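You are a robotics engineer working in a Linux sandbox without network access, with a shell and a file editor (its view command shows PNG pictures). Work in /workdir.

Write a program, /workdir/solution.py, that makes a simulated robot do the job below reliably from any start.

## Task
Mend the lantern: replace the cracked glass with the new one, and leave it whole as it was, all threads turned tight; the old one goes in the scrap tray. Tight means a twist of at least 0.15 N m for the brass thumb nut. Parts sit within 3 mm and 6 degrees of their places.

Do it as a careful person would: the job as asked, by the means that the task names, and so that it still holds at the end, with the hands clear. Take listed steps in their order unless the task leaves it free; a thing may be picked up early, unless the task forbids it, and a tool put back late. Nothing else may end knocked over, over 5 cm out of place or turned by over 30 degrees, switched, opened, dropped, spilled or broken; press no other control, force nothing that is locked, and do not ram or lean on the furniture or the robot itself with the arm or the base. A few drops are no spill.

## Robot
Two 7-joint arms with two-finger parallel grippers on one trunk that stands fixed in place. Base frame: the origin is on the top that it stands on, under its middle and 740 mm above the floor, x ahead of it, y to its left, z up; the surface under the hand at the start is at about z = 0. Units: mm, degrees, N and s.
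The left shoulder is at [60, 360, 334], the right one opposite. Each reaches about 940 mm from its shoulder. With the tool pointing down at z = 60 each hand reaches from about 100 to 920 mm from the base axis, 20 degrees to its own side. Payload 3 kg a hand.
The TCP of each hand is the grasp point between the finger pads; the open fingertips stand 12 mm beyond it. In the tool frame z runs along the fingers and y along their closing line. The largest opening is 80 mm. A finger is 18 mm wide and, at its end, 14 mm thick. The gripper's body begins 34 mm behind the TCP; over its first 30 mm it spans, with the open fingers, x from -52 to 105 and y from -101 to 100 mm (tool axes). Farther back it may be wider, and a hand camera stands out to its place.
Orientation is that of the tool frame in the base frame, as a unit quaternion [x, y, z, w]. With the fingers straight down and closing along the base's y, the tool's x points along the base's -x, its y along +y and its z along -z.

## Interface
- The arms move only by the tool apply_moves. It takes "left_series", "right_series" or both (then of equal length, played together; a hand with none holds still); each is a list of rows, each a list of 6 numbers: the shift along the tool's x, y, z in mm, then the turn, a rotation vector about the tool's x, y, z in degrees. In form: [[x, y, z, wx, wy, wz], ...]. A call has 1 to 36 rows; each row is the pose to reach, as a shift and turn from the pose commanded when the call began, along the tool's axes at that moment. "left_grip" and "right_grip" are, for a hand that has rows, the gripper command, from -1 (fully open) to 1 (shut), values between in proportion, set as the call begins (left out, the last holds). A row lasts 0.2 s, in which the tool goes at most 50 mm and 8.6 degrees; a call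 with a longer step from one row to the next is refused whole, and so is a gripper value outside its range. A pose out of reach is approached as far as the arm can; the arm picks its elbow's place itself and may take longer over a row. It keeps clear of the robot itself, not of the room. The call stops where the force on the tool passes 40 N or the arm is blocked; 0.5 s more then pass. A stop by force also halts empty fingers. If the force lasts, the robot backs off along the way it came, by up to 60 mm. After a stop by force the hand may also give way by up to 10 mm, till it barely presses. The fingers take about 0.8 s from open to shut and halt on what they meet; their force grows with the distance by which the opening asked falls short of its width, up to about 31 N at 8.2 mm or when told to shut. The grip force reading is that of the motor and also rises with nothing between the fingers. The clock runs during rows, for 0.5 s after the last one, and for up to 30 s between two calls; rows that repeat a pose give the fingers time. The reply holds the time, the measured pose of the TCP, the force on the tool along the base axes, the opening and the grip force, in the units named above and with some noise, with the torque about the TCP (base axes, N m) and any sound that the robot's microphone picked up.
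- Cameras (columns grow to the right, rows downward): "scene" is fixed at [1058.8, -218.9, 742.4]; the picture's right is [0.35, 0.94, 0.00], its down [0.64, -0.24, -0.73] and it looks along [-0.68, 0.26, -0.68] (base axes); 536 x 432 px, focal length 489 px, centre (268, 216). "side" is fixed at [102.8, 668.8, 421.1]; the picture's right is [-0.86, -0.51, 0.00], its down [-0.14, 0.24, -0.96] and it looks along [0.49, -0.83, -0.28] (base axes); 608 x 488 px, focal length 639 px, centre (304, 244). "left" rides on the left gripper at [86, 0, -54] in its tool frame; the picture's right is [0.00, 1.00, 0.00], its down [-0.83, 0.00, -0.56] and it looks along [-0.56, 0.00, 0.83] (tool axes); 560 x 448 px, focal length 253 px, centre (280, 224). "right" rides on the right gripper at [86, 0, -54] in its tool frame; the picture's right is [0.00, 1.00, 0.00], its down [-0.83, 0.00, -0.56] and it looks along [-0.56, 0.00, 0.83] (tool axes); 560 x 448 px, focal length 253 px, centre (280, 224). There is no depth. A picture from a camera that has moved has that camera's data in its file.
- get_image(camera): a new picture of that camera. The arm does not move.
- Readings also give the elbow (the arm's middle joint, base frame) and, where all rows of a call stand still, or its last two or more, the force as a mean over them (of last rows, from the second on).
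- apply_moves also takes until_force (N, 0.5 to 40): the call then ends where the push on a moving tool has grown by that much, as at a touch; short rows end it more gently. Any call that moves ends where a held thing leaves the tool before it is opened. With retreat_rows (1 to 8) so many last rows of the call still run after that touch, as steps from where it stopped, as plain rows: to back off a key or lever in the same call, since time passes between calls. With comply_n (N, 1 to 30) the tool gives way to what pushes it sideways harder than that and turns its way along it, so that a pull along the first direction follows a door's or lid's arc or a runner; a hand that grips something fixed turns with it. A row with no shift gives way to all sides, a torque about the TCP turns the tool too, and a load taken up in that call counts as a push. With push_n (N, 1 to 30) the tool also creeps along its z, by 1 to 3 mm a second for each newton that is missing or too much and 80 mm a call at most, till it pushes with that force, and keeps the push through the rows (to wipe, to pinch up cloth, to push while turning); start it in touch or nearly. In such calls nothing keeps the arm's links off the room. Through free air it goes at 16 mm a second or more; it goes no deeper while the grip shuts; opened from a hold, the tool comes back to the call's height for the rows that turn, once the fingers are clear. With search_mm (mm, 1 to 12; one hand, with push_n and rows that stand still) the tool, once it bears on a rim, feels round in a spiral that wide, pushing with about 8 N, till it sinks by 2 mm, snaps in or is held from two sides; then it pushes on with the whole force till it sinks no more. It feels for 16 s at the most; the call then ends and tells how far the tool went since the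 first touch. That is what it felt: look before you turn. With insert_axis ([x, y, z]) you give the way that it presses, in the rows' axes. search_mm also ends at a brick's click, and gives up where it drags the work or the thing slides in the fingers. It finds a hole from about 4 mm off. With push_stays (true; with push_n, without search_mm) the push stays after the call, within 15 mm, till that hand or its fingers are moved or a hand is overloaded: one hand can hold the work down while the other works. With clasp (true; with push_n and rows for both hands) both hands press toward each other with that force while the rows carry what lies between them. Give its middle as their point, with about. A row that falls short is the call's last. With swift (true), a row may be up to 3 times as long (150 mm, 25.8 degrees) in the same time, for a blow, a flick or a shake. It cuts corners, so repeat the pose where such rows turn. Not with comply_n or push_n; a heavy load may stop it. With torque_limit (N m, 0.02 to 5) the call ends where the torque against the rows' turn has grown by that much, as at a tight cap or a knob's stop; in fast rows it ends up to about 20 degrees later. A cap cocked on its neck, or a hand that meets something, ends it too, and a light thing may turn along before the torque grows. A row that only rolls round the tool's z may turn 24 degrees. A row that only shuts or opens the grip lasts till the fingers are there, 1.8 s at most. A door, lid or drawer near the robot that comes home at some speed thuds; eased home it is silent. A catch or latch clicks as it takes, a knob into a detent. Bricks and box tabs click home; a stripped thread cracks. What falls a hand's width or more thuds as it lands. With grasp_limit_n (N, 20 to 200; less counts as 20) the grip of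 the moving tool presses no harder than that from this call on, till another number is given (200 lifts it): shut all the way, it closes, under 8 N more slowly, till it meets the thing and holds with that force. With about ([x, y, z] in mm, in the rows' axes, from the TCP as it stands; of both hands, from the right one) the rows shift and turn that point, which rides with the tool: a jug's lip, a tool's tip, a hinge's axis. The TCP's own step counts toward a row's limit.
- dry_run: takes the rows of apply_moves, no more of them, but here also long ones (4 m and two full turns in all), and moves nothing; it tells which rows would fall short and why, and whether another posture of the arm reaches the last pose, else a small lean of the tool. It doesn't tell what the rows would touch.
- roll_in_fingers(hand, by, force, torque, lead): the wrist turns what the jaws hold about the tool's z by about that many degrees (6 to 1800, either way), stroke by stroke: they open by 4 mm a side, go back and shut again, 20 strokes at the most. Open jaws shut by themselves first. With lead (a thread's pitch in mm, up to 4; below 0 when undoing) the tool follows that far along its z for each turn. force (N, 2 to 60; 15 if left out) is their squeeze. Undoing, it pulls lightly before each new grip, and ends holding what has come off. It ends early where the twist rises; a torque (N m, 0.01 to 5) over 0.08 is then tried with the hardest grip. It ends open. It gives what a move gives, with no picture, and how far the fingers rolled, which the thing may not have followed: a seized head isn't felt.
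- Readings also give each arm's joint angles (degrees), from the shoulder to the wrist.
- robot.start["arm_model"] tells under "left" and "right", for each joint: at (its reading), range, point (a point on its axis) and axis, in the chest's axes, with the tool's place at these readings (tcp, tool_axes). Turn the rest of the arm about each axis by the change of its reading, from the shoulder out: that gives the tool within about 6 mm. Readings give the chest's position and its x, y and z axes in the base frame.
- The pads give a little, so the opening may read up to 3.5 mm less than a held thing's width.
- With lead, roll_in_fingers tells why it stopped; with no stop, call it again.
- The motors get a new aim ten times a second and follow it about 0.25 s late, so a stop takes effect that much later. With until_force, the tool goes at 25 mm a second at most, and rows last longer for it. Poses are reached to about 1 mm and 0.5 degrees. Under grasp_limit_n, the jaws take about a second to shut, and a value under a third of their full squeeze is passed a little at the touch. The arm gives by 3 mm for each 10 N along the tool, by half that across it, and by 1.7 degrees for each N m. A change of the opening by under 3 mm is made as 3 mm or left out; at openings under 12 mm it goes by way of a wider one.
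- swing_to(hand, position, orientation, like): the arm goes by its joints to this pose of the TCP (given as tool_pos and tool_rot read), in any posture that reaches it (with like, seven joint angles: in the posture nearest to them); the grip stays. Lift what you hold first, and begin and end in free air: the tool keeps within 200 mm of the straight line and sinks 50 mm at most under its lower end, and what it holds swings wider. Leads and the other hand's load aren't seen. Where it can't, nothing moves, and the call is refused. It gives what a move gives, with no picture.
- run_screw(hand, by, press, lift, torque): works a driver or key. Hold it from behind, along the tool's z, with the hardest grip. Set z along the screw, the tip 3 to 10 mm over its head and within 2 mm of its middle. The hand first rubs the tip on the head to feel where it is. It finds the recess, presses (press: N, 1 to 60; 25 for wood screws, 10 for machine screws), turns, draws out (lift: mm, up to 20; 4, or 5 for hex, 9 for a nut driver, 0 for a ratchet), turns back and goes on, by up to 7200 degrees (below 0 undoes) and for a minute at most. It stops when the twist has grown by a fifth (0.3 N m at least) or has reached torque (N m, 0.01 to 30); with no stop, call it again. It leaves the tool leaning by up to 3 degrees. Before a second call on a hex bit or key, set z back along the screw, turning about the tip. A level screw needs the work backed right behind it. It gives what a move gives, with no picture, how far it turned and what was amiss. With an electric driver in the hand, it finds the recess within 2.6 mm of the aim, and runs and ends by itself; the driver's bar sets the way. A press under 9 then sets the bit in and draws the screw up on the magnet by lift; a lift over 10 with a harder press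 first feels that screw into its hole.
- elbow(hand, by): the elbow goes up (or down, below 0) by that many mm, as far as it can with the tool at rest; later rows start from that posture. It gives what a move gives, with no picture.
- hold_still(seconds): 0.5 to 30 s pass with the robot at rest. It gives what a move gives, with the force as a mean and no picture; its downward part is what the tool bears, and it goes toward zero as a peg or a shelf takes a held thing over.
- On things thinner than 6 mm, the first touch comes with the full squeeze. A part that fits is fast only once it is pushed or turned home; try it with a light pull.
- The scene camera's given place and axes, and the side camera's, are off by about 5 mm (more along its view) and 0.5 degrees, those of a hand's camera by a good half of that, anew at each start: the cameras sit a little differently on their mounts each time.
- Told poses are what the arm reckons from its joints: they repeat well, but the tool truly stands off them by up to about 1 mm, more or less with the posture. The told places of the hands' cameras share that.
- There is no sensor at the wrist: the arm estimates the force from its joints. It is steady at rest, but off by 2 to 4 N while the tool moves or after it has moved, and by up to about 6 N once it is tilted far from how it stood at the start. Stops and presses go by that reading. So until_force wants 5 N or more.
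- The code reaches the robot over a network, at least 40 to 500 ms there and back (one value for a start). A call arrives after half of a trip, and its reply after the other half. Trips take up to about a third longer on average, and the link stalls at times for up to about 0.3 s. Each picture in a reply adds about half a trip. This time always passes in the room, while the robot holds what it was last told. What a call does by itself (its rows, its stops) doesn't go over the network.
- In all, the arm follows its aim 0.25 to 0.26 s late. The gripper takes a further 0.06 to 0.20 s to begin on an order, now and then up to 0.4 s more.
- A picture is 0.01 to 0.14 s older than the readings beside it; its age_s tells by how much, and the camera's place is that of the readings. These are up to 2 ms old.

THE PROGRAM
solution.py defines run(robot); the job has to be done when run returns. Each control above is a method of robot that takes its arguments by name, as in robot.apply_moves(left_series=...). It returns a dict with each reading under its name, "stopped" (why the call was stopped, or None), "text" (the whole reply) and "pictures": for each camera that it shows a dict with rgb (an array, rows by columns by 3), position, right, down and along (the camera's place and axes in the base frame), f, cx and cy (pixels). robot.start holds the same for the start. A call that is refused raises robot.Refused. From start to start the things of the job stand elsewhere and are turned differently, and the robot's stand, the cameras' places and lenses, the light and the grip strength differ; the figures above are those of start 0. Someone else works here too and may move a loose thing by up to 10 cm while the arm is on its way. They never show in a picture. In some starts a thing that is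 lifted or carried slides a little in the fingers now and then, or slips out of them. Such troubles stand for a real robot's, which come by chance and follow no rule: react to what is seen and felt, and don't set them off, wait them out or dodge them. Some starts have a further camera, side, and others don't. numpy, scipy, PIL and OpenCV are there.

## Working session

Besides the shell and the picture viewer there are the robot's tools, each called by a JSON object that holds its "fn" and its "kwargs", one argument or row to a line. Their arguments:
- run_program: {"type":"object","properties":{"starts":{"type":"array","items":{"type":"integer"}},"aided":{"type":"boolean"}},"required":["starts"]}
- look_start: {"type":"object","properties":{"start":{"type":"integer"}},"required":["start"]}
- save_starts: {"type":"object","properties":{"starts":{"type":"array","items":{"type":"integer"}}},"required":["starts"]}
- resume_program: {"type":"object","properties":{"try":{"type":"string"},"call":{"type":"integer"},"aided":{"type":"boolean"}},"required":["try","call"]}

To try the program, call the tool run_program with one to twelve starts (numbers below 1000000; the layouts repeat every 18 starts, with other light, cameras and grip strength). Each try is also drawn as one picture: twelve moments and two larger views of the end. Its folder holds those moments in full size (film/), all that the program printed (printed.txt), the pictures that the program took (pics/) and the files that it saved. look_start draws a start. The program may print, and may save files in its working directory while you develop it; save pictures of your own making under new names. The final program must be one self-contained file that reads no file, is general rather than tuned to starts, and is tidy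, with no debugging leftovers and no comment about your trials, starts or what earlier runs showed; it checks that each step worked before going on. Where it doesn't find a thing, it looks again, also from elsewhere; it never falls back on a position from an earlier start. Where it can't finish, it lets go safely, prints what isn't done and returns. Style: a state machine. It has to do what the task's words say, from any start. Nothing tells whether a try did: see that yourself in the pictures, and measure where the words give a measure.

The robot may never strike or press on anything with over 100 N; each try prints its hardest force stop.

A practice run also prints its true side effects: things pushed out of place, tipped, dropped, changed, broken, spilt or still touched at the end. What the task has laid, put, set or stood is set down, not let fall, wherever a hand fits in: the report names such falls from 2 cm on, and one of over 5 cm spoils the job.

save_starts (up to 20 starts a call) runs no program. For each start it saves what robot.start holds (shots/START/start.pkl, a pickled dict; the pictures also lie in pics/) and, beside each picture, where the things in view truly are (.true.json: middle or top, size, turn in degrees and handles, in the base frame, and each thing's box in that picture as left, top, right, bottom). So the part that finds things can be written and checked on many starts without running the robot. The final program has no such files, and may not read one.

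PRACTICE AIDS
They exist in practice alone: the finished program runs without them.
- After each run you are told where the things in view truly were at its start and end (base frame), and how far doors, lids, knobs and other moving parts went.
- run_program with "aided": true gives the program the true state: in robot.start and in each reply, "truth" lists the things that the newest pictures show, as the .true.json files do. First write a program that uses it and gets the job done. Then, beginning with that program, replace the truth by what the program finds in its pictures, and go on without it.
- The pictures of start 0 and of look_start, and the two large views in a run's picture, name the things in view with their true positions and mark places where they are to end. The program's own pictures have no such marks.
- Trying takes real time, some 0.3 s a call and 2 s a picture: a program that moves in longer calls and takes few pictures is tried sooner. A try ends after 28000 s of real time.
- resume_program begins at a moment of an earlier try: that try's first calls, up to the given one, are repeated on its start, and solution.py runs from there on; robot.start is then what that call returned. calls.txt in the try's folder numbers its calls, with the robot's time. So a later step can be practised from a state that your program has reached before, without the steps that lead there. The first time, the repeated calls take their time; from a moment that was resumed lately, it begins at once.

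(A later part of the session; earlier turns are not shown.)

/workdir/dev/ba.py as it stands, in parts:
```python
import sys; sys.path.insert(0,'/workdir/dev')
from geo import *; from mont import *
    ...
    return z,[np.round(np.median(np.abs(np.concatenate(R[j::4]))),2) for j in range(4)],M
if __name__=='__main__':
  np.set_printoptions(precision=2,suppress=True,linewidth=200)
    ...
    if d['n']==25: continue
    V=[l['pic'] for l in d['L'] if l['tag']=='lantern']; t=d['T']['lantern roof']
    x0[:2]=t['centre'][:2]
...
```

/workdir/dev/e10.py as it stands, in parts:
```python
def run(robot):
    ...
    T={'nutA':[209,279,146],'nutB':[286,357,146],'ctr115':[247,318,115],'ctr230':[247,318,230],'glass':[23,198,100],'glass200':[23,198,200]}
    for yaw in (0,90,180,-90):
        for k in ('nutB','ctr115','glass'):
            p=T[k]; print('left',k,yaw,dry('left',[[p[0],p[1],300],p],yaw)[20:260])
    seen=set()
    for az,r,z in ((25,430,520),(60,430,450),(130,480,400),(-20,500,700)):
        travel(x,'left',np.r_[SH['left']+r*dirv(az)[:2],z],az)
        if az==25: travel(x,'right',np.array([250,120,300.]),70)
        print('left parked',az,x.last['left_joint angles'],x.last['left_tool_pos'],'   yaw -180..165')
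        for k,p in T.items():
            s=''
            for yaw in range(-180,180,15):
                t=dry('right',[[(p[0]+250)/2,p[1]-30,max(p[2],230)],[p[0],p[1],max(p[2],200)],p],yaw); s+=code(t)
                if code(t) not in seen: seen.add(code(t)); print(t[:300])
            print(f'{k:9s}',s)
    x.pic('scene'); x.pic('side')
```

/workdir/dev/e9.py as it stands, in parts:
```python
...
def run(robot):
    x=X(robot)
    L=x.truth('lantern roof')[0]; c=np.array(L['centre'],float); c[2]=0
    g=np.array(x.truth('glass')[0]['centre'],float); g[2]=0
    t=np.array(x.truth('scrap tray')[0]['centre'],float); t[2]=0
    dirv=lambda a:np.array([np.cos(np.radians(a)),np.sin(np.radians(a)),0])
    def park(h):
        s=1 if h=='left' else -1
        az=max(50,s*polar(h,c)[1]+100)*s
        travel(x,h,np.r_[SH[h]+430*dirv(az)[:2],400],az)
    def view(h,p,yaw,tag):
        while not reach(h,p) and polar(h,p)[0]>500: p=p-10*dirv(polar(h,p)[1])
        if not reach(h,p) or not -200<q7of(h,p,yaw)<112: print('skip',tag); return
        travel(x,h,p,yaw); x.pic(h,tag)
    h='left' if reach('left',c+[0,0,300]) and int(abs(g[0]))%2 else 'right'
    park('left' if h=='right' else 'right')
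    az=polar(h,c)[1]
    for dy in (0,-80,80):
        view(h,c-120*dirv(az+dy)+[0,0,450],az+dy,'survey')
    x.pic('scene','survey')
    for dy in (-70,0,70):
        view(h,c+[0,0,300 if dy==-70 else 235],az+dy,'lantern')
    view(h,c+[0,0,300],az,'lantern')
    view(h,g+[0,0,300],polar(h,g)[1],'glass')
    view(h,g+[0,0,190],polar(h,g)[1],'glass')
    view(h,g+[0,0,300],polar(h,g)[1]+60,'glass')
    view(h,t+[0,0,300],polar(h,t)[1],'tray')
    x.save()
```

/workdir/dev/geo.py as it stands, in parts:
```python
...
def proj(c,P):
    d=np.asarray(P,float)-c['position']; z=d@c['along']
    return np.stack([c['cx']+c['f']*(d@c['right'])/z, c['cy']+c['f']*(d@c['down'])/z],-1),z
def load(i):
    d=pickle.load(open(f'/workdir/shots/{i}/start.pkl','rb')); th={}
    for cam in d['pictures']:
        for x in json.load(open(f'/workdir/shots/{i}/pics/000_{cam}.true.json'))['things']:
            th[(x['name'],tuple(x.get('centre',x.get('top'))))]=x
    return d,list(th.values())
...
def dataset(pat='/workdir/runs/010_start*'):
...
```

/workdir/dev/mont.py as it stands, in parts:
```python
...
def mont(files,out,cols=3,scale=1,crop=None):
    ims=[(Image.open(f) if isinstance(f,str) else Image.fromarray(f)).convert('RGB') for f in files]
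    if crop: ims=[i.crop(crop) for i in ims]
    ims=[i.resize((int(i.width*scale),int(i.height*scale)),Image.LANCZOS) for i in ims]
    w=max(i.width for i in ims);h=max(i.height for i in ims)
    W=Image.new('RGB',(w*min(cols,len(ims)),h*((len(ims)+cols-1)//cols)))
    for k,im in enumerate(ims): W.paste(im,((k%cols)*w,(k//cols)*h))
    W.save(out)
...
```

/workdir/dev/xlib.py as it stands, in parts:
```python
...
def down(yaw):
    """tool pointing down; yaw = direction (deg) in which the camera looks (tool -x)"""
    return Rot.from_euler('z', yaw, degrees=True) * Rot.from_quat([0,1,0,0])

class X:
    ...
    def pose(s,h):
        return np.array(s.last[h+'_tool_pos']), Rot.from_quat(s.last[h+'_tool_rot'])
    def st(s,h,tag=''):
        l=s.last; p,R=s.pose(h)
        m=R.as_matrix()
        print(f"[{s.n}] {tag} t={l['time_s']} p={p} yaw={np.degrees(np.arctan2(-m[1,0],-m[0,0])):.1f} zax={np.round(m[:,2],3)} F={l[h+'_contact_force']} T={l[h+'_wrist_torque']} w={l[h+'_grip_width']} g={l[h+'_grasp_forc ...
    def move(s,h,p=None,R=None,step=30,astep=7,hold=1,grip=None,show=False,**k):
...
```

```bash
cd /workdir/dev; cat > p0_head.py <<'EOF'
"""Mend the lantern: nuts off, roof off, old glass to the tray, new glass in, roof on, nuts tight.

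Lengths are in mm and angles in degrees, in the base frame unless said otherwise.  The "yaw" of a
hand that points down is the direction in which its camera looks.
"""
from collections import namedtuple

import cv2
import numpy as np
from scipy import ndimage
from scipy.spatial.transform import Rotation

# The parts.  A part's own frame has its origin in the middle of its underside.
FOOT_R, FOOT_EDGE, FOOT_H = 70.8, 10.0, 18.0
SEAT_R, SEAT_TOP, CANDLE_R, CANDLE_TOP = 33.0, 26.0, 18.0, 76.0
ROD_OFFSET, COLLAR_R, COLLAR_TOP, THREAD_TOP, ROD_TOP = 55.0, 8.0, 128.0, 137.0, 142.0
ROOF_R, ROOF_T, ROOF_HOLE_R, CHIMNEY_R, CHIMNEY_TOP, ROOF_H = 70.8, 3.0, 4.5, 14.0, 47.0, 65.0
NUT_R, NUT_H, NUT_HOLE_R, PITCH = 12.6, 12.0, 3.1, 1.0
NUT_SEAT = COLLAR_TOP + ROOF_T
GLASS_R, GLASS_H, GLASS_BANDS = 28.0, 110.0, ((12.0, 16.0), (94.0, 98.0))
TRAY_SIZE, TRAY_FLOOR, TRAY_H = (150.0, 130.0), 4.0, 35.0
LEAFLET_SIZE = (420.0, 193.0, 265.0)

UP = np.array([0.0, 0.0, 1.0])


# ---------------------------------------------------------------------------------- geometry

def wrap(angle):
    return (angle + 180.0) % 360.0 - 180.0


def heading(angle):
    """Level unit vector(s) at the given angle(s)."""
    a = np.radians(angle)
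    return np.stack([np.cos(a), np.sin(a), np.zeros_like(a)], -1)


def bearing(vector):
    return np.degrees(np.arctan2(vector[..., 1], vector[..., 0]))


def length(vector):
    return np.linalg.norm(vector, axis=-1)


def at_height(point, z):
    return np.array([point[0], point[1], z], float)


def turn(rotation_vector):
    return Rotation.from_rotvec(rotation_vector, degrees=True).as_matrix()


def ring(radius, z, count, centre=(0.0, 0.0)):
    return at_height(centre, z) + radius * heading(np.arange(count) * 360.0 / count)


def grid(centre, reach, step):
    """Points of a level square grid about a centre."""
    ticks = np.arange(-reach, reach + step / 2, step)
    x, y = np.meshgrid(ticks + centre[0], ticks + centre[1], indexing="ij")
    return np.stack([x.ravel(), y.ravel(), np.zeros(x.size)], -1)


class Pose:
    """A place and an orientation."""

    def __init__(self, place, axes=None):
        self.place = np.array(place, float)
        self.axes = np.eye(3) if axes is None else np.array(axes, float)

    @staticmethod
    def upright(place, yaw=0.0):
        return Pose(place, turn(yaw * UP))

    @staticmethod
    def downward(place, yaw):
        """The pose of a hand that points straight down."""
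        return Pose(place, turn(yaw * UP) @ np.diag([-1.0, 1.0, -1.0]))

    def __call__(self, points):
        return np.asarray(points) @ self.axes.T + self.place

    def __mul__(self, other):
        return Pose(self(other.place), self.axes @ other.axes)

    def inverse(self):
        return Pose(-self.place @ self.axes, self.axes.T)

    def shifted(self, by):
        return Pose(self.place + by, self.axes)

    def raised(self, by):
        return self.shifted(by * UP)

    @property
    def yaw(self):
        return float(bearing(self.axes[:, 1]) - 90.0)

    @property
    def tilt(self):
        return float(np.degrees(np.arccos(np.clip(self.axes[2, 2], -1, 1))))

EOF
cat > p1_view.py <<'EOF'

# ---------------------------------------------------------------------------------- pictures

# Mixes of red, green and blue that are high on a material and low on what lies round it.
CHANNELS = {"brass": (0, 1, -1), "copper": (1, -1, 0), "iron": (-1, 0, 0.5),
            "hole": (-0.5, -0.5, 0), "frost": (-0.5, 0, 1)}


def log_colour(rgb):
    """Redness, yellowness and brightness, as logarithms."""
    logs = np.log(cv2.GaussianBlur(rgb, (0, 0), 0.7) + 8.0)
    return np.dstack([logs[..., 0] - logs[..., 1], logs[..., 1] - logs[..., 2], logs.mean(-1)])


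def wood_colour(rgb):
    """The commonest yellowish colour of a picture: the table's, under this camera's cast."""
    colours = log_colour(rgb.astype(np.float32)).reshape(-1, 3)
    counts, reds, yellows = np.histogram2d(colours[:, 0], colours[:, 1], (40, 24), ((-0.1, 0.3), (0.2, 0.44)))
    i, j = np.unravel_index(ndimage.gaussian_filter(counts, 1.5).argmax(), counts.shape)
    near = length(colours[:, :2] - [reds[i], yellows[j]]) < 0.04
    return np.median(colours[near], axis=0) if near.any() else np.array([0.13, 0.3, 5.0])


class Camera:
    """What is learnt about a camera: the error of its told mount, and the table's colour in it."""

    def __init__(self):
        self.mount = np.zeros(6)
        self.wood = None
        self.calibrated = False


class View:
    """A picture, with the pose and opening of the hand that carries its camera."""

    def __init__(self, picture, camera, tool=None, opening=0.0):
        self.rgb = picture["rgb"].astype(np.float32)
        axes = np.array([picture["right"], picture["down"], picture["along"]]).T
        self.told = Pose(picture["position"], Rotation.from_matrix(axes).as_matrix())
        self.focal = picture["f"]
        self.centre = np.array([picture["cx"], picture["cy"]]) - 0.5
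        self.camera, self.tool, self.opening = camera, tool, opening
        self.wood = wood_colour(self.rgb) if camera.wood is None else camera.wood
        self.maps = {}

    def eye(self, mount=None):
        mount = self.camera.mount if mount is None else mount
        return self.told * Pose(mount[:3], turn(mount[3:]))

    def project(self, points, mount=None):
        seen = self.eye(mount).inverse()(points)
        return seen[..., :2] / np.maximum(seen[..., 2:], 1e-3) * self.focal + self.centre

    def onto_plane(self, pixels, z):
        eye = self.eye()
        flat = (np.asarray(pixels, float) - self.centre) / self.focal
        rays = np.concatenate([flat, np.ones(flat.shape[:-1] + (1,))], -1) @ eye.axes.T
        return eye.place + rays * ((z - eye.place[2]) / np.minimum(rays[..., 2:], -1e-3))

    def map(self, name):
        if name not in self.maps:
            self.maps[name] = np.ascontiguousarray(self.make_map(name), np.float32)
        return self.maps[name]

    def make_map(self, name):
        if name in CHANNELS:
            return cv2.GaussianBlur(self.rgb @ np.float32(CHANNELS[name]), (0, 0), 0.6)
        if name == "colour":
            return log_colour(self.rgb) - self.wood
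        if name == "open":
            return self.open_area()
        red, yellow, bright = np.moveaxis(self.map("colour"), -1, 0)
        if name == "is wood":
            return (abs(red - 0.01) < 0.08) & (abs(yellow - 0.03) < 0.1) & (bright > -0.9)
        if name == "is copper":
            return (red > 0.11) & (yellow < red + 0.15) & (yellow > -0.15)
        if name == "is brass":
            return (yellow > 0.3) & (yellow > red + 0.2)
        if name == "is dark":
            return (bright < -0.45) & (red < 0.0) & (yellow < -0.1)
        if name == "is grey":
            return (yellow < -0.19) & (red < 0.02)
        if name == "is paper":
            return (yellow < -0.17) & (red < 0.02) & (bright > -0.3)
        if name == "haze":
            return np.clip(-yellow - red, 0.0, 0.3) / 0.3
        if name == "streak":
            blue = np.log(self.map("frost").clip(-20) + 80.0)
            hat = cv2.morphologyEx(blue, cv2.MORPH_TOPHAT, cv2.getStructuringElement(cv2.MORPH_ELLIPSE, (9, 9)))
            return cv2.GaussianBlur(np.clip(hat / 0.25, 0.0, 1.0), (0, 0), 1.2)
        raise KeyError(name)

    def open_area(self):
        """One where the picture is not hidden by the hand's own fingers and body."""
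        area = np.zeros(self.rgb.shape[:2], np.uint8)
        area[2:-2, 2:-2] = 1
        if self.tool is not None:
            gap, slack = self.opening / 2, 0.5 if self.camera.calibrated else 6.0
            boxes = [((-9, 9), (side * gap, side * (gap + 14)), (-10, 12)) for side in (-1, 1)]
            boxes += [((-11, 11), (side * (gap + 4), side * (gap + 30)), (-45, -10)) for side in (-1, 1)]
            boxes += [((-30, 22), (-100, 100), (-50, -36))]
            for box in boxes:
                spans = [(min(span) - slack, max(span) + slack) for span in box]
                corners = np.stack(np.meshgrid(*spans), -1).reshape(-1, 3)
                outline = cv2.convexHull(self.project(self.tool(corners)).clip(-2000, 2000).astype(np.int32))
                cv2.fillConvexPoly(area, outline, 0)
        return area

    def read(self, name, pixels, method=cv2.INTER_LINEAR):
        """A map's values at pixels (an array of any shape by 2); zero outside the picture."""
        count = int(np.prod(pixels.shape[:-1]))
        flat = np.zeros((-(-count // 1024) * 1024, 2), np.float32)
        flat[:count] = pixels.reshape(-1, 2).clip(-99, 9999)
        values = cv2.remap(self.map(name), flat.reshape(-1, 1024, 2), None, method)
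        return values.ravel()[:count].reshape(pixels.shape[:-1])


def share(views, name, points):
    """For each row of points: the mean of a map over those in sight, and how many views' worth that is."""
    total = seen = 0.0
    for view in views:
        pixels = view.project(points)
        in_sight = view.read("open", pixels)
        total = total + (view.read(name, pixels) * in_sight).mean(-1)
        seen = seen + in_sight.mean(-1)
    return total / np.maximum(seen, 0.4), seen


# ---------------------------------------------------------------------------------- fitting outlines

# An edge is the outline of an upright cylinder ("rim"), or the upper and lower border of its
# wall ("band").  The channel is higher inside the edge.  A solid hides what lies behind it.
Edge = namedtuple("Edge", "kind channel x radius bottom top count")
Solid = namedtuple("Solid", "x radius bottom top")
Shape = namedtuple("Shape", "edges solids")
Fit = namedtuple("Fit", "pose support seen")

NUT = Shape([Edge("rim", "brass", 0, NUT_R, NUT_H, NUT_H, 48),
             Edge("rim", "hole", 0, NUT_HOLE_R, NUT_H, NUT_H, 12)], [])
ROOF = Shape([Edge("rim", "copper", 0, ROOF_R, 0, ROOF_T, 90)]
             + [Edge("rim", "hole", x, ROOF_HOLE_R, ROOF_T, ROOF_T, 20) for x in (-ROD_OFFSET, ROD_OFFSET)],
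             [Solid(0, CHIMNEY_R + 1, 10, CHIMNEY_TOP), Solid(0, 9, CHIMNEY_TOP, ROOF_H), Solid(0, 24, 5, 10)])
GLASS = Shape([Edge("band", "frost", 0, GLASS_R, low, high, 48) for low, high in GLASS_BANDS], [])


def lantern_shape(roof, nuts):
    """The lantern with or without its roof, and with those nuts (two flags) that are screwed down."""
    edges, solids = [Edge("rim", "iron", 0, FOOT_R, 0, FOOT_EDGE, 72)], []
    if roof:
        solids += [Solid(s.x, s.radius, s.bottom + COLLAR_TOP, s.top + COLLAR_TOP) for s in ROOF.solids]
        solids.append(Solid(0, ROOF_R + 2, COLLAR_TOP, NUT_SEAT - 1))
    if roof and all(nuts):
        edges.append(Edge("rim", "copper", 0, ROOF_R, COLLAR_TOP, NUT_SEAT, 60))
    for x, nut in zip((ROD_OFFSET, -ROD_OFFSET), nuts):
        if nut:
            edges.append(Edge("rim", "brass", x, NUT_R, NUT_SEAT + NUT_H, NUT_SEAT + NUT_H, 40))
        elif roof:
            edges.append(Edge("rim", "brass", x, 2.0, ROD_TOP - 4, ROD_TOP, 12))
            edges.append(Edge("rim", "brass", x, 3.0, NUT_SEAT, THREAD_TOP, 12))
            solids.append(Solid(x, 1.9, THREAD_TOP, ROD_TOP))
        else:
            edges.append(Edge("rim", "brass", x, COLLAR_R, COLLAR_TOP - 4, COLLAR_TOP, 40))
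            solids.append(Solid(x, 3.5, COLLAR_TOP + 1, ROD_TOP))
    return Shape(edges, solids)


def outline(edge, eye):
    """Points of an edge as seen from an eye (all in the part's frame), with tangents and outward directions."""
    radial = heading(np.arange(edge.count) * 360.0 / edge.count)
    tangent = np.cross(UP, radial)
    base = np.array([edge.x, 0.0, 0.0]) + edge.radius * radial
    if edge.kind == "band":
        outward = np.repeat([-UP, UP], edge.count, axis=0)
        return np.r_[base + edge.bottom * UP, base + edge.top * UP], np.r_[tangent, tangent], outward
    facing = ((eye - base) * radial).sum(-1) > 0
    return base + np.where(facing, edge.bottom, edge.top)[:, None] * UP, tangent, radial


def hidden(points, eye, solids):
    behind = np.zeros(len(points), bool)
    rise = eye[2] - points[:, 2]
    for solid in solids:
        for z in np.linspace(solid.bottom, solid.top, 6):
            part = (z - points[:, 2]) / np.where(abs(rise) < 1e-6, 1e-6, rise)
            crossing = points + part[:, None] * (eye - points)
            behind |= (part > 0) & (part < 1) & (np.hypot(crossing[:, 0] - solid.x, crossing[:, 1]) < solid.radius)
    return behind


def find_edges(view, shape, pose, mount, reach):
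    """Looks across the expected edges for the real ones.

    Gives the points on the part, the pixels found, the normals in the picture and which were found.
    """
    eye = pose.inverse()(view.eye(mount).place)
    steps = np.arange(-reach - 1.5, reach + 1.51, 0.5)
    results = []
    for edge in shape.edges:
        points, tangent, outward = outline(edge, eye)
        pixels = view.project(pose(points), mount)
        along = view.project(pose(points + 0.1 * tangent), mount) - pixels
        normal = along[:, ::-1] * [1, -1] / np.maximum(length(along), 1e-9)[:, None]
        out = ((view.project(pose(points + 0.1 * outward), mount) - pixels) * normal).sum(-1)
        normal *= np.sign(out)[:, None]
        keep = (view.read("open", pixels) > 0.99) & ~hidden(points, eye, shape.solids) & (abs(out) > 0.01)
        if not keep.any():
            continue
        points, pixels, normal = points[keep], pixels[keep], normal[keep]
        profile = view.read(edge.channel, pixels[:, None] + steps[:, None] * normal[:, None], cv2.INTER_CUBIC)
        fall = profile[:, :-2] - profile[:, 2:]
        nearness = np.exp(-0.5 * (steps[3:-3] / reach) ** 2)
        peak = (fall[:, 2:-2] * nearness).argmax(-1) + 2
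        before, top, after = (fall[np.arange(len(fall)), peak + k] for k in (-1, 0, 1))
        offset = steps[peak + 1] + (0.25 * (before - after) / np.minimum(before - 2 * top + after, -1e-6)).clip(-0.5, 0.5)
        found = (top > 4.0) & (top >= 0.9 * np.maximum(before, after))
        results.append((points, pixels + offset[:, None] * normal, normal, found))
    return [np.concatenate(column) for column in zip(*results)] if results else None


def fit(views, shape, pose, freedom, reach=8.0, camera=None):
    """Moves a pose till the shape's edges lie on those in the views.

    freedom says how far the pose may be off: three shifts and three turns along the base axes.
    With a camera, its mount is fitted too.  support is the share of the edges in sight that match.
    """
    spread = np.r_[freedom, [10.0] * 3 + [1.0] * 3 if camera else [0.0] * 6]
    free = np.flatnonzero(spread)
    values = np.r_[np.zeros(6), camera.mount if camera else np.zeros(6)]

    def unpack(v):
        return Pose(pose.place + v[:3], turn(v[3:6]) @ pose.axes), v[6:] if camera else None

    def misses(v, matches):
        moved, mount = unpack(v)
        return np.concatenate([((view.project(moved(points), mount) - pixels) * normal).sum(-1)
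                               for view, (points, pixels, normal, _) in matches])

    for width in (reach, reach, max(reach / 2, 2.0), max(reach / 4, 2.0), 2.0):
        matches = [(view, find_edges(view, shape, *unpack(values), width)) for view in views]
        matches = [match for match in matches if match[1] is not None]
        if not matches:
            return Fit(pose, 0.0, 0.0)
        found = np.concatenate([edges[3] for _, edges in matches])
        for softness in (1.0, 0.6, 0.3, 0.2):
            miss = misses(values, matches)
            slopes = np.stack([(misses(values + 0.01 * np.eye(12)[k], matches) - miss) / 0.01 for k in free], -1)
            weighted = slopes.T * (found / (1.0 + (miss / (softness * width)) ** 2))
            prior = 1.0 / spread[free] ** 2
            values[free] -= np.linalg.solve(weighted @ slopes + np.diag(prior), weighted @ miss + prior * values[free])
    support = float(np.mean(found & (abs(misses(values, matches)) < 1.0)))
    if camera and support > 0.6:
        camera.mount, camera.calibrated = values[6:], True
    total = sum(edge.count * (2 if edge.kind == "band" else 1) for edge in shape.edges)
    return Fit(unpack(values)[0], support, len(found) / total)


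STANDING = (20, 20, 0, 0, 0, 0)
STANDING_TURNED = (20, 20, 0, 0, 0, 20)
SCREWED = (10, 10, 10, 0, 0, 0)
HELD = (10, 10, 10, 10, 10, 0)

EOF
cat > p2_find.py <<'EOF'

# ---------------------------------------------------------------------------------- finding things

WORK_CENTRE, WORK_REACH = np.array([350.0, 0.0, 0.0]), 700.0


def best_place(score, centre, reach, step, yaws=(0.0,)):
    """The upright pose with the highest score(places, yaw): on a grid, then on a finer one."""
    best = (-np.inf, None, 0.0)
    places, yaw_step = grid(centre, reach, step), (yaws[1] - yaws[0] if len(yaws) > 1 else 0.0)
    for _ in range(2):
        for yaw in yaws:
            values = score(places, yaw)
            if values.max() > best[0]:
                best = (float(values.max()), places[values.argmax()], float(yaw))
        places = grid(best[1], step, step / 4)
        yaws = np.unique(best[2] + yaw_step * np.linspace(-1, 1, 9))
    return Pose.upright(best[1], best[2]), best[0]


def toward_eye(view, places, radius, z, angles):
    """Points round each place, at the given angles from the side that faces the camera."""
    return places[:, None] + radius * heading(bearing(view.eye().place - places)[:, None] + angles) + z * UP


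def find_lantern(views, centre=WORK_CENTRE, reach=WORK_REACH):
    """The closed lantern: a copper disc of the roof's size with the dark foot showing beneath it."""
    def score(places, _):
        total = 0.0
        for view in views:
            inside = share([view], "is copper", places[:, None] + ring(58, NUT_SEAT, 20))[0]
            outside = share([view], "is copper", places[:, None] + ring(90, NUT_SEAT, 20))[0]
            foot = share([view], "is dark", toward_eye(view, places, 62, 12, np.linspace(-40, 40, 6)))[0]
            total = total + (inside - outside).clip(0) * (0.25 + 0.75 * foot)
        return total
    return best_place(score, centre, reach, 10.0)


def find_foot(views, centre, reach):
    """The lantern in any state, by its dark foot with the table round it."""
    def score(places, _):
        total = 0.0
        for view in views:
            side = np.linspace(-70, 70, 12)
            inside = share([view], "is dark", toward_eye(view, places, 64, 12, side))[0]
            outside = share([view], "is dark", toward_eye(view, places, 82, 0, side))[0]
            total = total + (inside - outside).clip(0)
        return total / len(views)
    return best_place(score, centre, reach, 6.0)


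def find_rod_line(views, place, z, name="is brass"):
    """The yaw (of two opposite ones) at which a material shows at both rods' places."""
    yaws = np.arange(0.0, 180.0, 1.0)
    patch = np.r_[ring(0, z, 1), ring(3, z, 6), ring(7, z, 8)]
    values = sum(share(views, name, at_height(place, 0) + side * ROD_OFFSET * heading(yaws)[:, None] + patch)[0]
                 for side in (-1, 1))
    return float(yaws[ndimage.gaussian_filter1d(values, 2.0, mode="wrap").argmax()])


def rectangle(half_x, half_y, z, count):
    """Points along the sides of a rectangle, short of its corners."""
    t, one = np.linspace(-0.8, 0.8, count), np.ones(count)
    sides = np.concatenate([np.c_[t, one], np.c_[t, -one], np.c_[one, t], np.c_[-one, t]])
    return np.c_[sides * [half_x, half_y], np.full(len(sides), z)]


def find_tray(views, centre, reach):
    """A grey rectangle of the tray's size with no grey round it."""
    x, y = TRAY_SIZE[0] / 2, TRAY_SIZE[1] / 2
    inside = np.r_[rectangle(x - 9, y - 9, TRAY_H, 4), rectangle(x / 2, y / 2, 20, 2)]
    outside = np.r_[rectangle(x + 12, y + 12, TRAY_H, 4), rectangle(x + 12, y + 12, 0, 4)]

    def score(places, yaw):
        spin = Pose.upright(np.zeros(3), yaw)
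        return (share(views, "is grey", places[:, None] + spin(inside))[0]
                - share(views, "is grey", places[:, None] + spin(outside))[0])
    return best_place(score, centre, reach, 14.0, np.arange(0.0, 180.0, 20.0))


def find_leaflet(views, lantern):
    """The leaning sheet, by its white border.  It faces along its own -y."""
    width, depth, height = LEAFLET_SIZE

    def face(across, up):
        across, up = np.broadcast_arrays(across, up)
        return np.stack([across * width / 2, (up - 0.5) * depth, up * height], -1)

    along, rising = np.linspace(-0.9, 0.9, 8), np.linspace(0.1, 0.9, 5)
    inside = np.r_[face(along, 0.05), face(-0.93, rising), face(0.93, rising), face(along[::2], 0.5)]
    outside = np.r_[face(along, 0.0) - [0, 14, 0], face(-1.08, rising), face(1.08, rising)]

    def score(places, yaw):
        spin = Pose.upright(np.zeros(3), yaw)
        fronts = [view for view in views if (view.eye().place - lantern.place) @ spin([0, -height, depth]) > 0]
        faces_lantern = (lantern.place - places) @ spin.axes[:, 1] < -depth / 2 - FOOT_R
        values = np.zeros(len(places))
        if fronts and faces_lantern.any():
            chosen = places[faces_lantern, None]
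            white, seen = share(fronts, "is paper", chosen + spin(inside))
            values[faces_lantern] = (white - share(fronts, "is paper", chosen + spin(outside))[0]) * seen.clip(0, 1)
        return values
    return best_place(score, lantern.place, 420.0, 16.0, np.arange(0.0, 360.0, 8.0))


def find_glass(views, centre, reach, allowed):
    """The new glass, upright: two thin pale bands, one over the other, with the table round them."""
    bands = np.concatenate([ring(GLASS_R, np.mean(band), 20) for band in GLASS_BANDS])
    beside = np.concatenate([ring(GLASS_R + 9, np.mean(band), 20) for band in GLASS_BANDS])
    around = np.r_[ring(GLASS_R + 16, 0, 8), ring(GLASS_R + 16, GLASS_H, 8)]

    def score(places, _):
        values, chosen = np.zeros(len(places)), allowed(places)
        if chosen.any():
            at = places[chosen, None]
            streak, seen = share(views, "streak", at + bands)
            wood = share(views, "is wood", at + around)[0]
            values[chosen] = (streak - share(views, "streak", at + beside)[0]) * wood.clip(0, 0.6) / 0.6 * seen.clip(0, 1)
        return values
    return best_place(score, centre, reach, 4.0)


class TableMap:
    """Where the views show bare table, and how far each place is from anything else."""
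    REACH, STEP = 600.0, 5.0

    def __init__(self, views, centre):
        self.corner = centre[:2] - self.REACH
        places = grid(centre, self.REACH, self.STEP)
        side = int(round(np.sqrt(len(places))))
        self.places = places.reshape(side, side, 3)
        wood = np.zeros((side, side), bool)
        for view in views:
            seen = share([view], "is wood", places[:, None])[0].reshape(side, side)
            wood |= ndimage.uniform_filter(seen, 5) > 0.55
        self.wood = ndimage.binary_opening(wood, iterations=3)
        labels, count = ndimage.label(self.wood)
        if count:
            self.wood = labels == np.bincount(labels[self.wood]).argmax()
        hull = np.zeros((side, side), np.uint8)
        if self.wood.any():
            cv2.fillConvexPoly(hull, cv2.convexHull(np.argwhere(self.wood)[:, ::-1].astype(np.int32)), 1)
        self.to_edge = ndimage.distance_transform_edt(np.pad(hull, 1))[1:-1, 1:-1] * self.STEP

    def lookup(self, table, places):
        cells = np.round((np.asarray(places)[..., :2] - self.corner) / self.STEP).astype(int).clip(0, len(table) - 1)
        return table[cells[..., 0], cells[..., 1]]

    def edge_distance(self, places):
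        return self.lookup(self.to_edge, places)

    def bare(self, places):
        return self.lookup(self.wood, places)

EOF
cat > t1.py <<'EOF'
import sys,time; sys.path.insert(0,'/workdir/dev')
from geo import load,dataset; from mont import *
exec(''.join(open(f'/workdir/dev/{f}.py').read() for f in('p0_head','p1_view','p2_find')))
np.set_printoptions(precision=1,suppress=True,linewidth=200)
def mk(l,cam):
    s=l['state']; h=l['cam']
    if h in('left','right'): return View(l['pic'],cam,Pose(s[h+'_tool_pos'],Rotation.from_quat(s[h+'_tool_rot']).as_matrix()),s[h+'_grip_width'])
    return View(l['pic'],cam)
if __name__=='__main__':
  for i in range(18):
    d,th=load(i); t=[x for x in th if x['name']=='lantern roof'][0]; t0=time.time(); o=[]
    for cams in(['scene'],['side'],['scene','side']):
        p,s=find_lantern([View(d['pictures'][c],Camera()) for c in cams]); o+=[(p.place-t['centre'])[:2],round(s,2)]
    print(i,*o,round(time.time()-t0,1))
  ims=[]
  for d in dataset():
    cam=Camera(); T=d['T']; t0=time.time()
    S=[mk(l,cam) for l in d['L'] if l['tag']=='survey' and l['cam']!='scene']; cam.wood=S[0].wood
    sc=[mk(l,Camera()) for l in d['L'] if l['cam']=='scene']
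    p,s=find_lantern(S); yaw=find_rod_line(S,p.place,143)
    V=[mk(l,cam) for l in d['L'] if l['tag']=='lantern']
    f=fit(V+S,lantern_shape(True,(1,1)),Pose.upright(p.place,yaw),STANDING_TURNED,10,cam)
    tr,st=find_tray(S,p.place,450); lf,sl=find_leaflet(S+sc,p); M=TableMap(S+sc,p.place)
    g,sg=find_glass(S,p.place,450,lambda P:(M.edge_distance(P)>10)&(length(P-p.place)>95))
    G=[mk(l,cam) for l in d['L'] if l['tag']=='glass']; fg=fit(G[1:2],GLASS,g,STANDING)
    e=lambda P,n:(P.place-T[n]['centre'])[:2] if n in T else None
    print(d['n'],'L',e(f.pose,'lantern roof'),round(f.support,2),'T',e(tr,'scrap tray'),round(wrap(2*(tr.yaw-T['scrap tray']['yaw']))/2),round(st,2),'Lf',e(lf,'leaflet'),'leaflet' in T and round(wrap(lf.yaw-T['leaflet']['yaw'])),round(sl,2),'G',e(g,'glass'),round(sg,2),e(fg.pose,'glass'),round(fg.support,2),round(time.time()-t0,1))
    ims.append(np.dstack([M.wood*255,M.to_edge.clip(0,255),M.wood*100]).astype('u1'))
  mont(ims,'/workdir/v/a.png',6)
EOF
python3 t1.py
```

```text
0 [ 8.5 -2.5] 0.99 [8.5 0. ] 0.95 [ 8.5 -2.5] 1.92 0.4
1 [  7.5 -10. ] 0.99 [ 2.5 12.5] 0.81 [ 0.  -2.5] 1.62 0.3
2 [10. -5.] 0.96 [5. 5.] 0.83 [5. 5.] 1.72 0.4
3 [-5.  -1.5] 0.95 [-5.   8.5] 0.97 [-5. 11.] 1.82 0.4
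4 [-5. -9.] 0.9 [-7.5 -1.5] 0.91 [-7.5 -1.5] 1.74 0.4
5 [  3.5 -20. ] 0.9 [ 3.5 -2.5] 0.82 [  8.5 -12.5] 1.66 0.4
6 [17.5  5. ] 0.88 [-15.   22.5] 0.95 [ 0. 20.] 1.36 0.4
7 [0.5 2. ] 0.62 [18.   4.5] 0.95 [15.5  4.5] 1.47 0.4
8 [ 7.5 -2.5] 1.0 [0.  2.5] 0.92 [ 0.  -2.5] 1.81 0.4
9 [ 10. -14.] 0.94 [10.  6.] 0.85 [17.5 -1.5] 1.68 0.4
10 [2.5 7.5] 0.95 [-7.5  5. ] 0.94 [2.5 5. ] 1.78 0.4
11 [  6. -15.] 0.96 [8.5 5. ] 0.85 [  6.  -12.5] 1.73 0.4
12 [8.5 0. ] 0.95 [ -6.5 -12.5] 0.79 [-4.  0.] 1.55 0.4
13 [  5.  -11.5] 0.98 [-7.5  3.5] 0.95 [ 2.5 -4. ] 1.8 0.4
14 [13.5  0. ] 0.88 [11.  -7.5] 0.74 [ 8.5 -7.5] 1.54 0.4
15 [20. -9.] 1.0 [ 2.5 -4. ] 0.48 [12.5 -4. ] 1.3 0.4
16 [-12.5  -5. ] 1.0 [ 0. -5.] 0.85 [-7.5  0. ] 1.81 0.4
17 [9.5 2.5] 0.9 [ 4.5 -2.5] 0.65 [7. 5.] 1.43 0.4
19 L [-0.1 -0.6] 0.97 T [ 3.  -1.5] -3 0.85 Lf [-174.  178.] 0 0.67 G [2. 1.] 0.16 [-0.1 -1. ] 0.39 1.7
20 L [ 0.  -0.6] 0.97 T [5.  4.5] -1 0.88 Lf [5.5 1. ] 1 0.72 G [1.5 0. ] 0.17 [-0.  -0.4] 0.36 1.6
21 L [0.  0.6] 0.97 T [-3.   1.5] -5 0.86 Lf [2.5 8. ] 1 0.79 G [1.5 0. ] 0.13 [ 0.1 -0.5] 0.44 1.5
22 L [0.5 0.2] 0.97 T [3.5 2. ] -2 0.87 Lf [-2. 12.] 0 0.73 G [0. 1.] 0.19 [-0.2 -0.5] 0.51 1.7
23 L [-1.1 -0.7] 0.96 T [ 0.5 -2. ] 0 0.83 Lf [ 6.  -0.5] -1 0.81 G [1.  0.5] 0.13 [-1.3 -1.1] 0.37 1.6
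25 L [0.2 0.8] 0.95 T [-324.5 -546. ] 75 0.94 Lf [ 30.5 -40.5] 21 0.69 G [-6.5  2.5] 0.15 [-6.5  2.5] 0.0 1.5
27 L [-0.3 -1.1] 0.98 T [-6.  4.] 0 0.84 Lf [2.5 3. ] 1 0.77 G [ 0.5 -1. ] 0.21 [-0.3 -0.7] 0.43 1.6
29 L [0.9 0.4] 0.96 T [ 1.  -0.5] -1 0.83 Lf [-0.5 10. ] -1 0.79 G [ 0.5 -1. ] 0.23 [ 0.4 -1. ] 0.33 1.5
31 L [-1.  -0.6] 0.97 T [-7.5  3.5] -1 0.83 Lf [4.  2.5] -1 0.79 G [ 0.  -0.5] 0.24 [-1.2  0.2] 0.37 1.5
32 L [-0.4 -0.1] 0.98 T [-573.   437.5] -28 0.84 Lf [2.5 4.5] 0 0.76 G [-1.5  0.5] 0.24 [-1.5  1.2] 0.46 1.5
34 L [-1.7 -1.6] 0.98 T [-558.5  526.5] 1 0.96 Lf [-3.  5.] 0 0.8 G [-1. -2.] 0.26 [-1.7 -0.7] 0.47 1.5
35 L [0.5 0.7] 0.97 T [-5.  1.] 1 0.83 Lf [-319.   593.5] -112 0.71 G [1.  1.5] 0.14 [ 0.  -0.2] 0.33 1.4
```

```bash
cd /workdir; ls; ls dev; cat dev/p0_head.py
```

```text
dev
pics
runs
shots
solution.py
start0
v
ba.py
e1.py
e10.py
e2.py
e3.py
e4.py
e5.py
e6.py
e7.py
e8.py
e9.py
e9lib.py
geo.py
mont.py
p0_head.py
p1_view.py
p2_find.py
t1.py
xlib.py
"""Mend the lantern: nuts off, roof off, old glass to the tray, new glass in, roof on, nuts tight.

Lengths are in mm and angles in degrees, in the base frame unless said otherwise.  The "yaw" of a
hand that points down is the direction in which its camera looks.
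"""
from collections import namedtuple

import cv2
import numpy as np
from scipy import ndimage
from scipy.spatial.transform import Rotation

# The parts.  A part's own frame has its origin in the middle of its underside.
FOOT_R, FOOT_EDGE, FOOT_H = 70.8, 10.0, 18.0
SEAT_R, SEAT_TOP, CANDLE_R, CANDLE_TOP = 33.0, 26.0, 18.0, 76.0
ROD_OFFSET, COLLAR_R, COLLAR_TOP, THREAD_TOP, ROD_TOP = 55.0, 8.0, 128.0, 137.0, 142.0
ROOF_R, ROOF_T, ROOF_HOLE_R, CHIMNEY_R, CHIMNEY_TOP, ROOF_H = 70.8, 3.0, 4.5, 14.0, 47.0, 65.0
NUT_R, NUT_H, NUT_HOLE_R, PITCH = 12.6, 12.0, 3.1, 1.0
NUT_SEAT = COLLAR_TOP + ROOF_T
GLASS_R, GLASS_H, GLASS_BANDS = 28.0, 110.0, ((12.0, 16.0), (94.0, 98.0))
TRAY_SIZE, TRAY_FLOOR, TRAY_H = (150.0, 130.0), 4.0, 35.0
LEAFLET_SIZE = (420.0, 193.0, 265.0)

UP = np.array([0.0, 0.0, 1.0])


# ---------------------------------------------------------------------------------- geometry

def wrap(angle):
    return (angle + 180.0) % 360.0 - 180.0


def heading(angle):
    """Level unit vector(s) at the given angle(s)."""
    a = np.radians(angle)
    return np.stack([np.cos(a), np.sin(a), np.zeros_like(a)], -1)


def bearing(vector):
    return np.degrees(np.arctan2(vector[..., 1], vector[..., 0]))


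def length(vector):
    return np.linalg.norm(vector, axis=-1)


def at_height(point, z):
    return np.array([point[0], point[1], z], float)


def turn(rotation_vector):
    return Rotation.from_rotvec(rotation_vector, degrees=True).as_matrix()


def ring(radius, z, count, centre=(0.0, 0.0)):
    return at_height(centre, z) + radius * heading(np.arange(count) * 360.0 / count)


def grid(centre, reach, step):
    """Points of a level square grid about a centre."""
    ticks = np.arange(-reach, reach + step / 2, step)
    x, y = np.meshgrid(ticks + centre[0], ticks + centre[1], indexing="ij")
    return np.stack([x.ravel(), y.ravel(), np.zeros(x.size)], -1)


class Pose:
    """A place and an orientation."""

    def __init__(self, place, axes=None):
        self.place = np.array(place, float)
        self.axes = np.eye(3) if axes is None else np.array(axes, float)

    @staticmethod
    def upright(place, yaw=0.0):
        return Pose(place, turn(yaw * UP))

    @staticmethod
    def downward(place, yaw):
        """The pose of a hand that points straight down."""
        return Pose(place, turn(yaw * UP) @ np.diag([-1.0, 1.0, -1.0]))

    def __call__(self, points):
        return np.asarray(points) @ self.axes.T + self.place

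    def __mul__(self, other):
        return Pose(self(other.place), self.axes @ other.axes)

    def inverse(self):
        return Pose(-self.place @ self.axes, self.axes.T)

    def shifted(self, by):
        return Pose(self.place + by, self.axes)

    def raised(self, by):
        return self.shifted(by * UP)

    @property
    def yaw(self):
        return float(bearing(self.axes[:, 1]) - 90.0)

    @property
    def tilt(self):
        return float(np.degrees(np.arccos(np.clip(self.axes[2, 2], -1, 1))))
```

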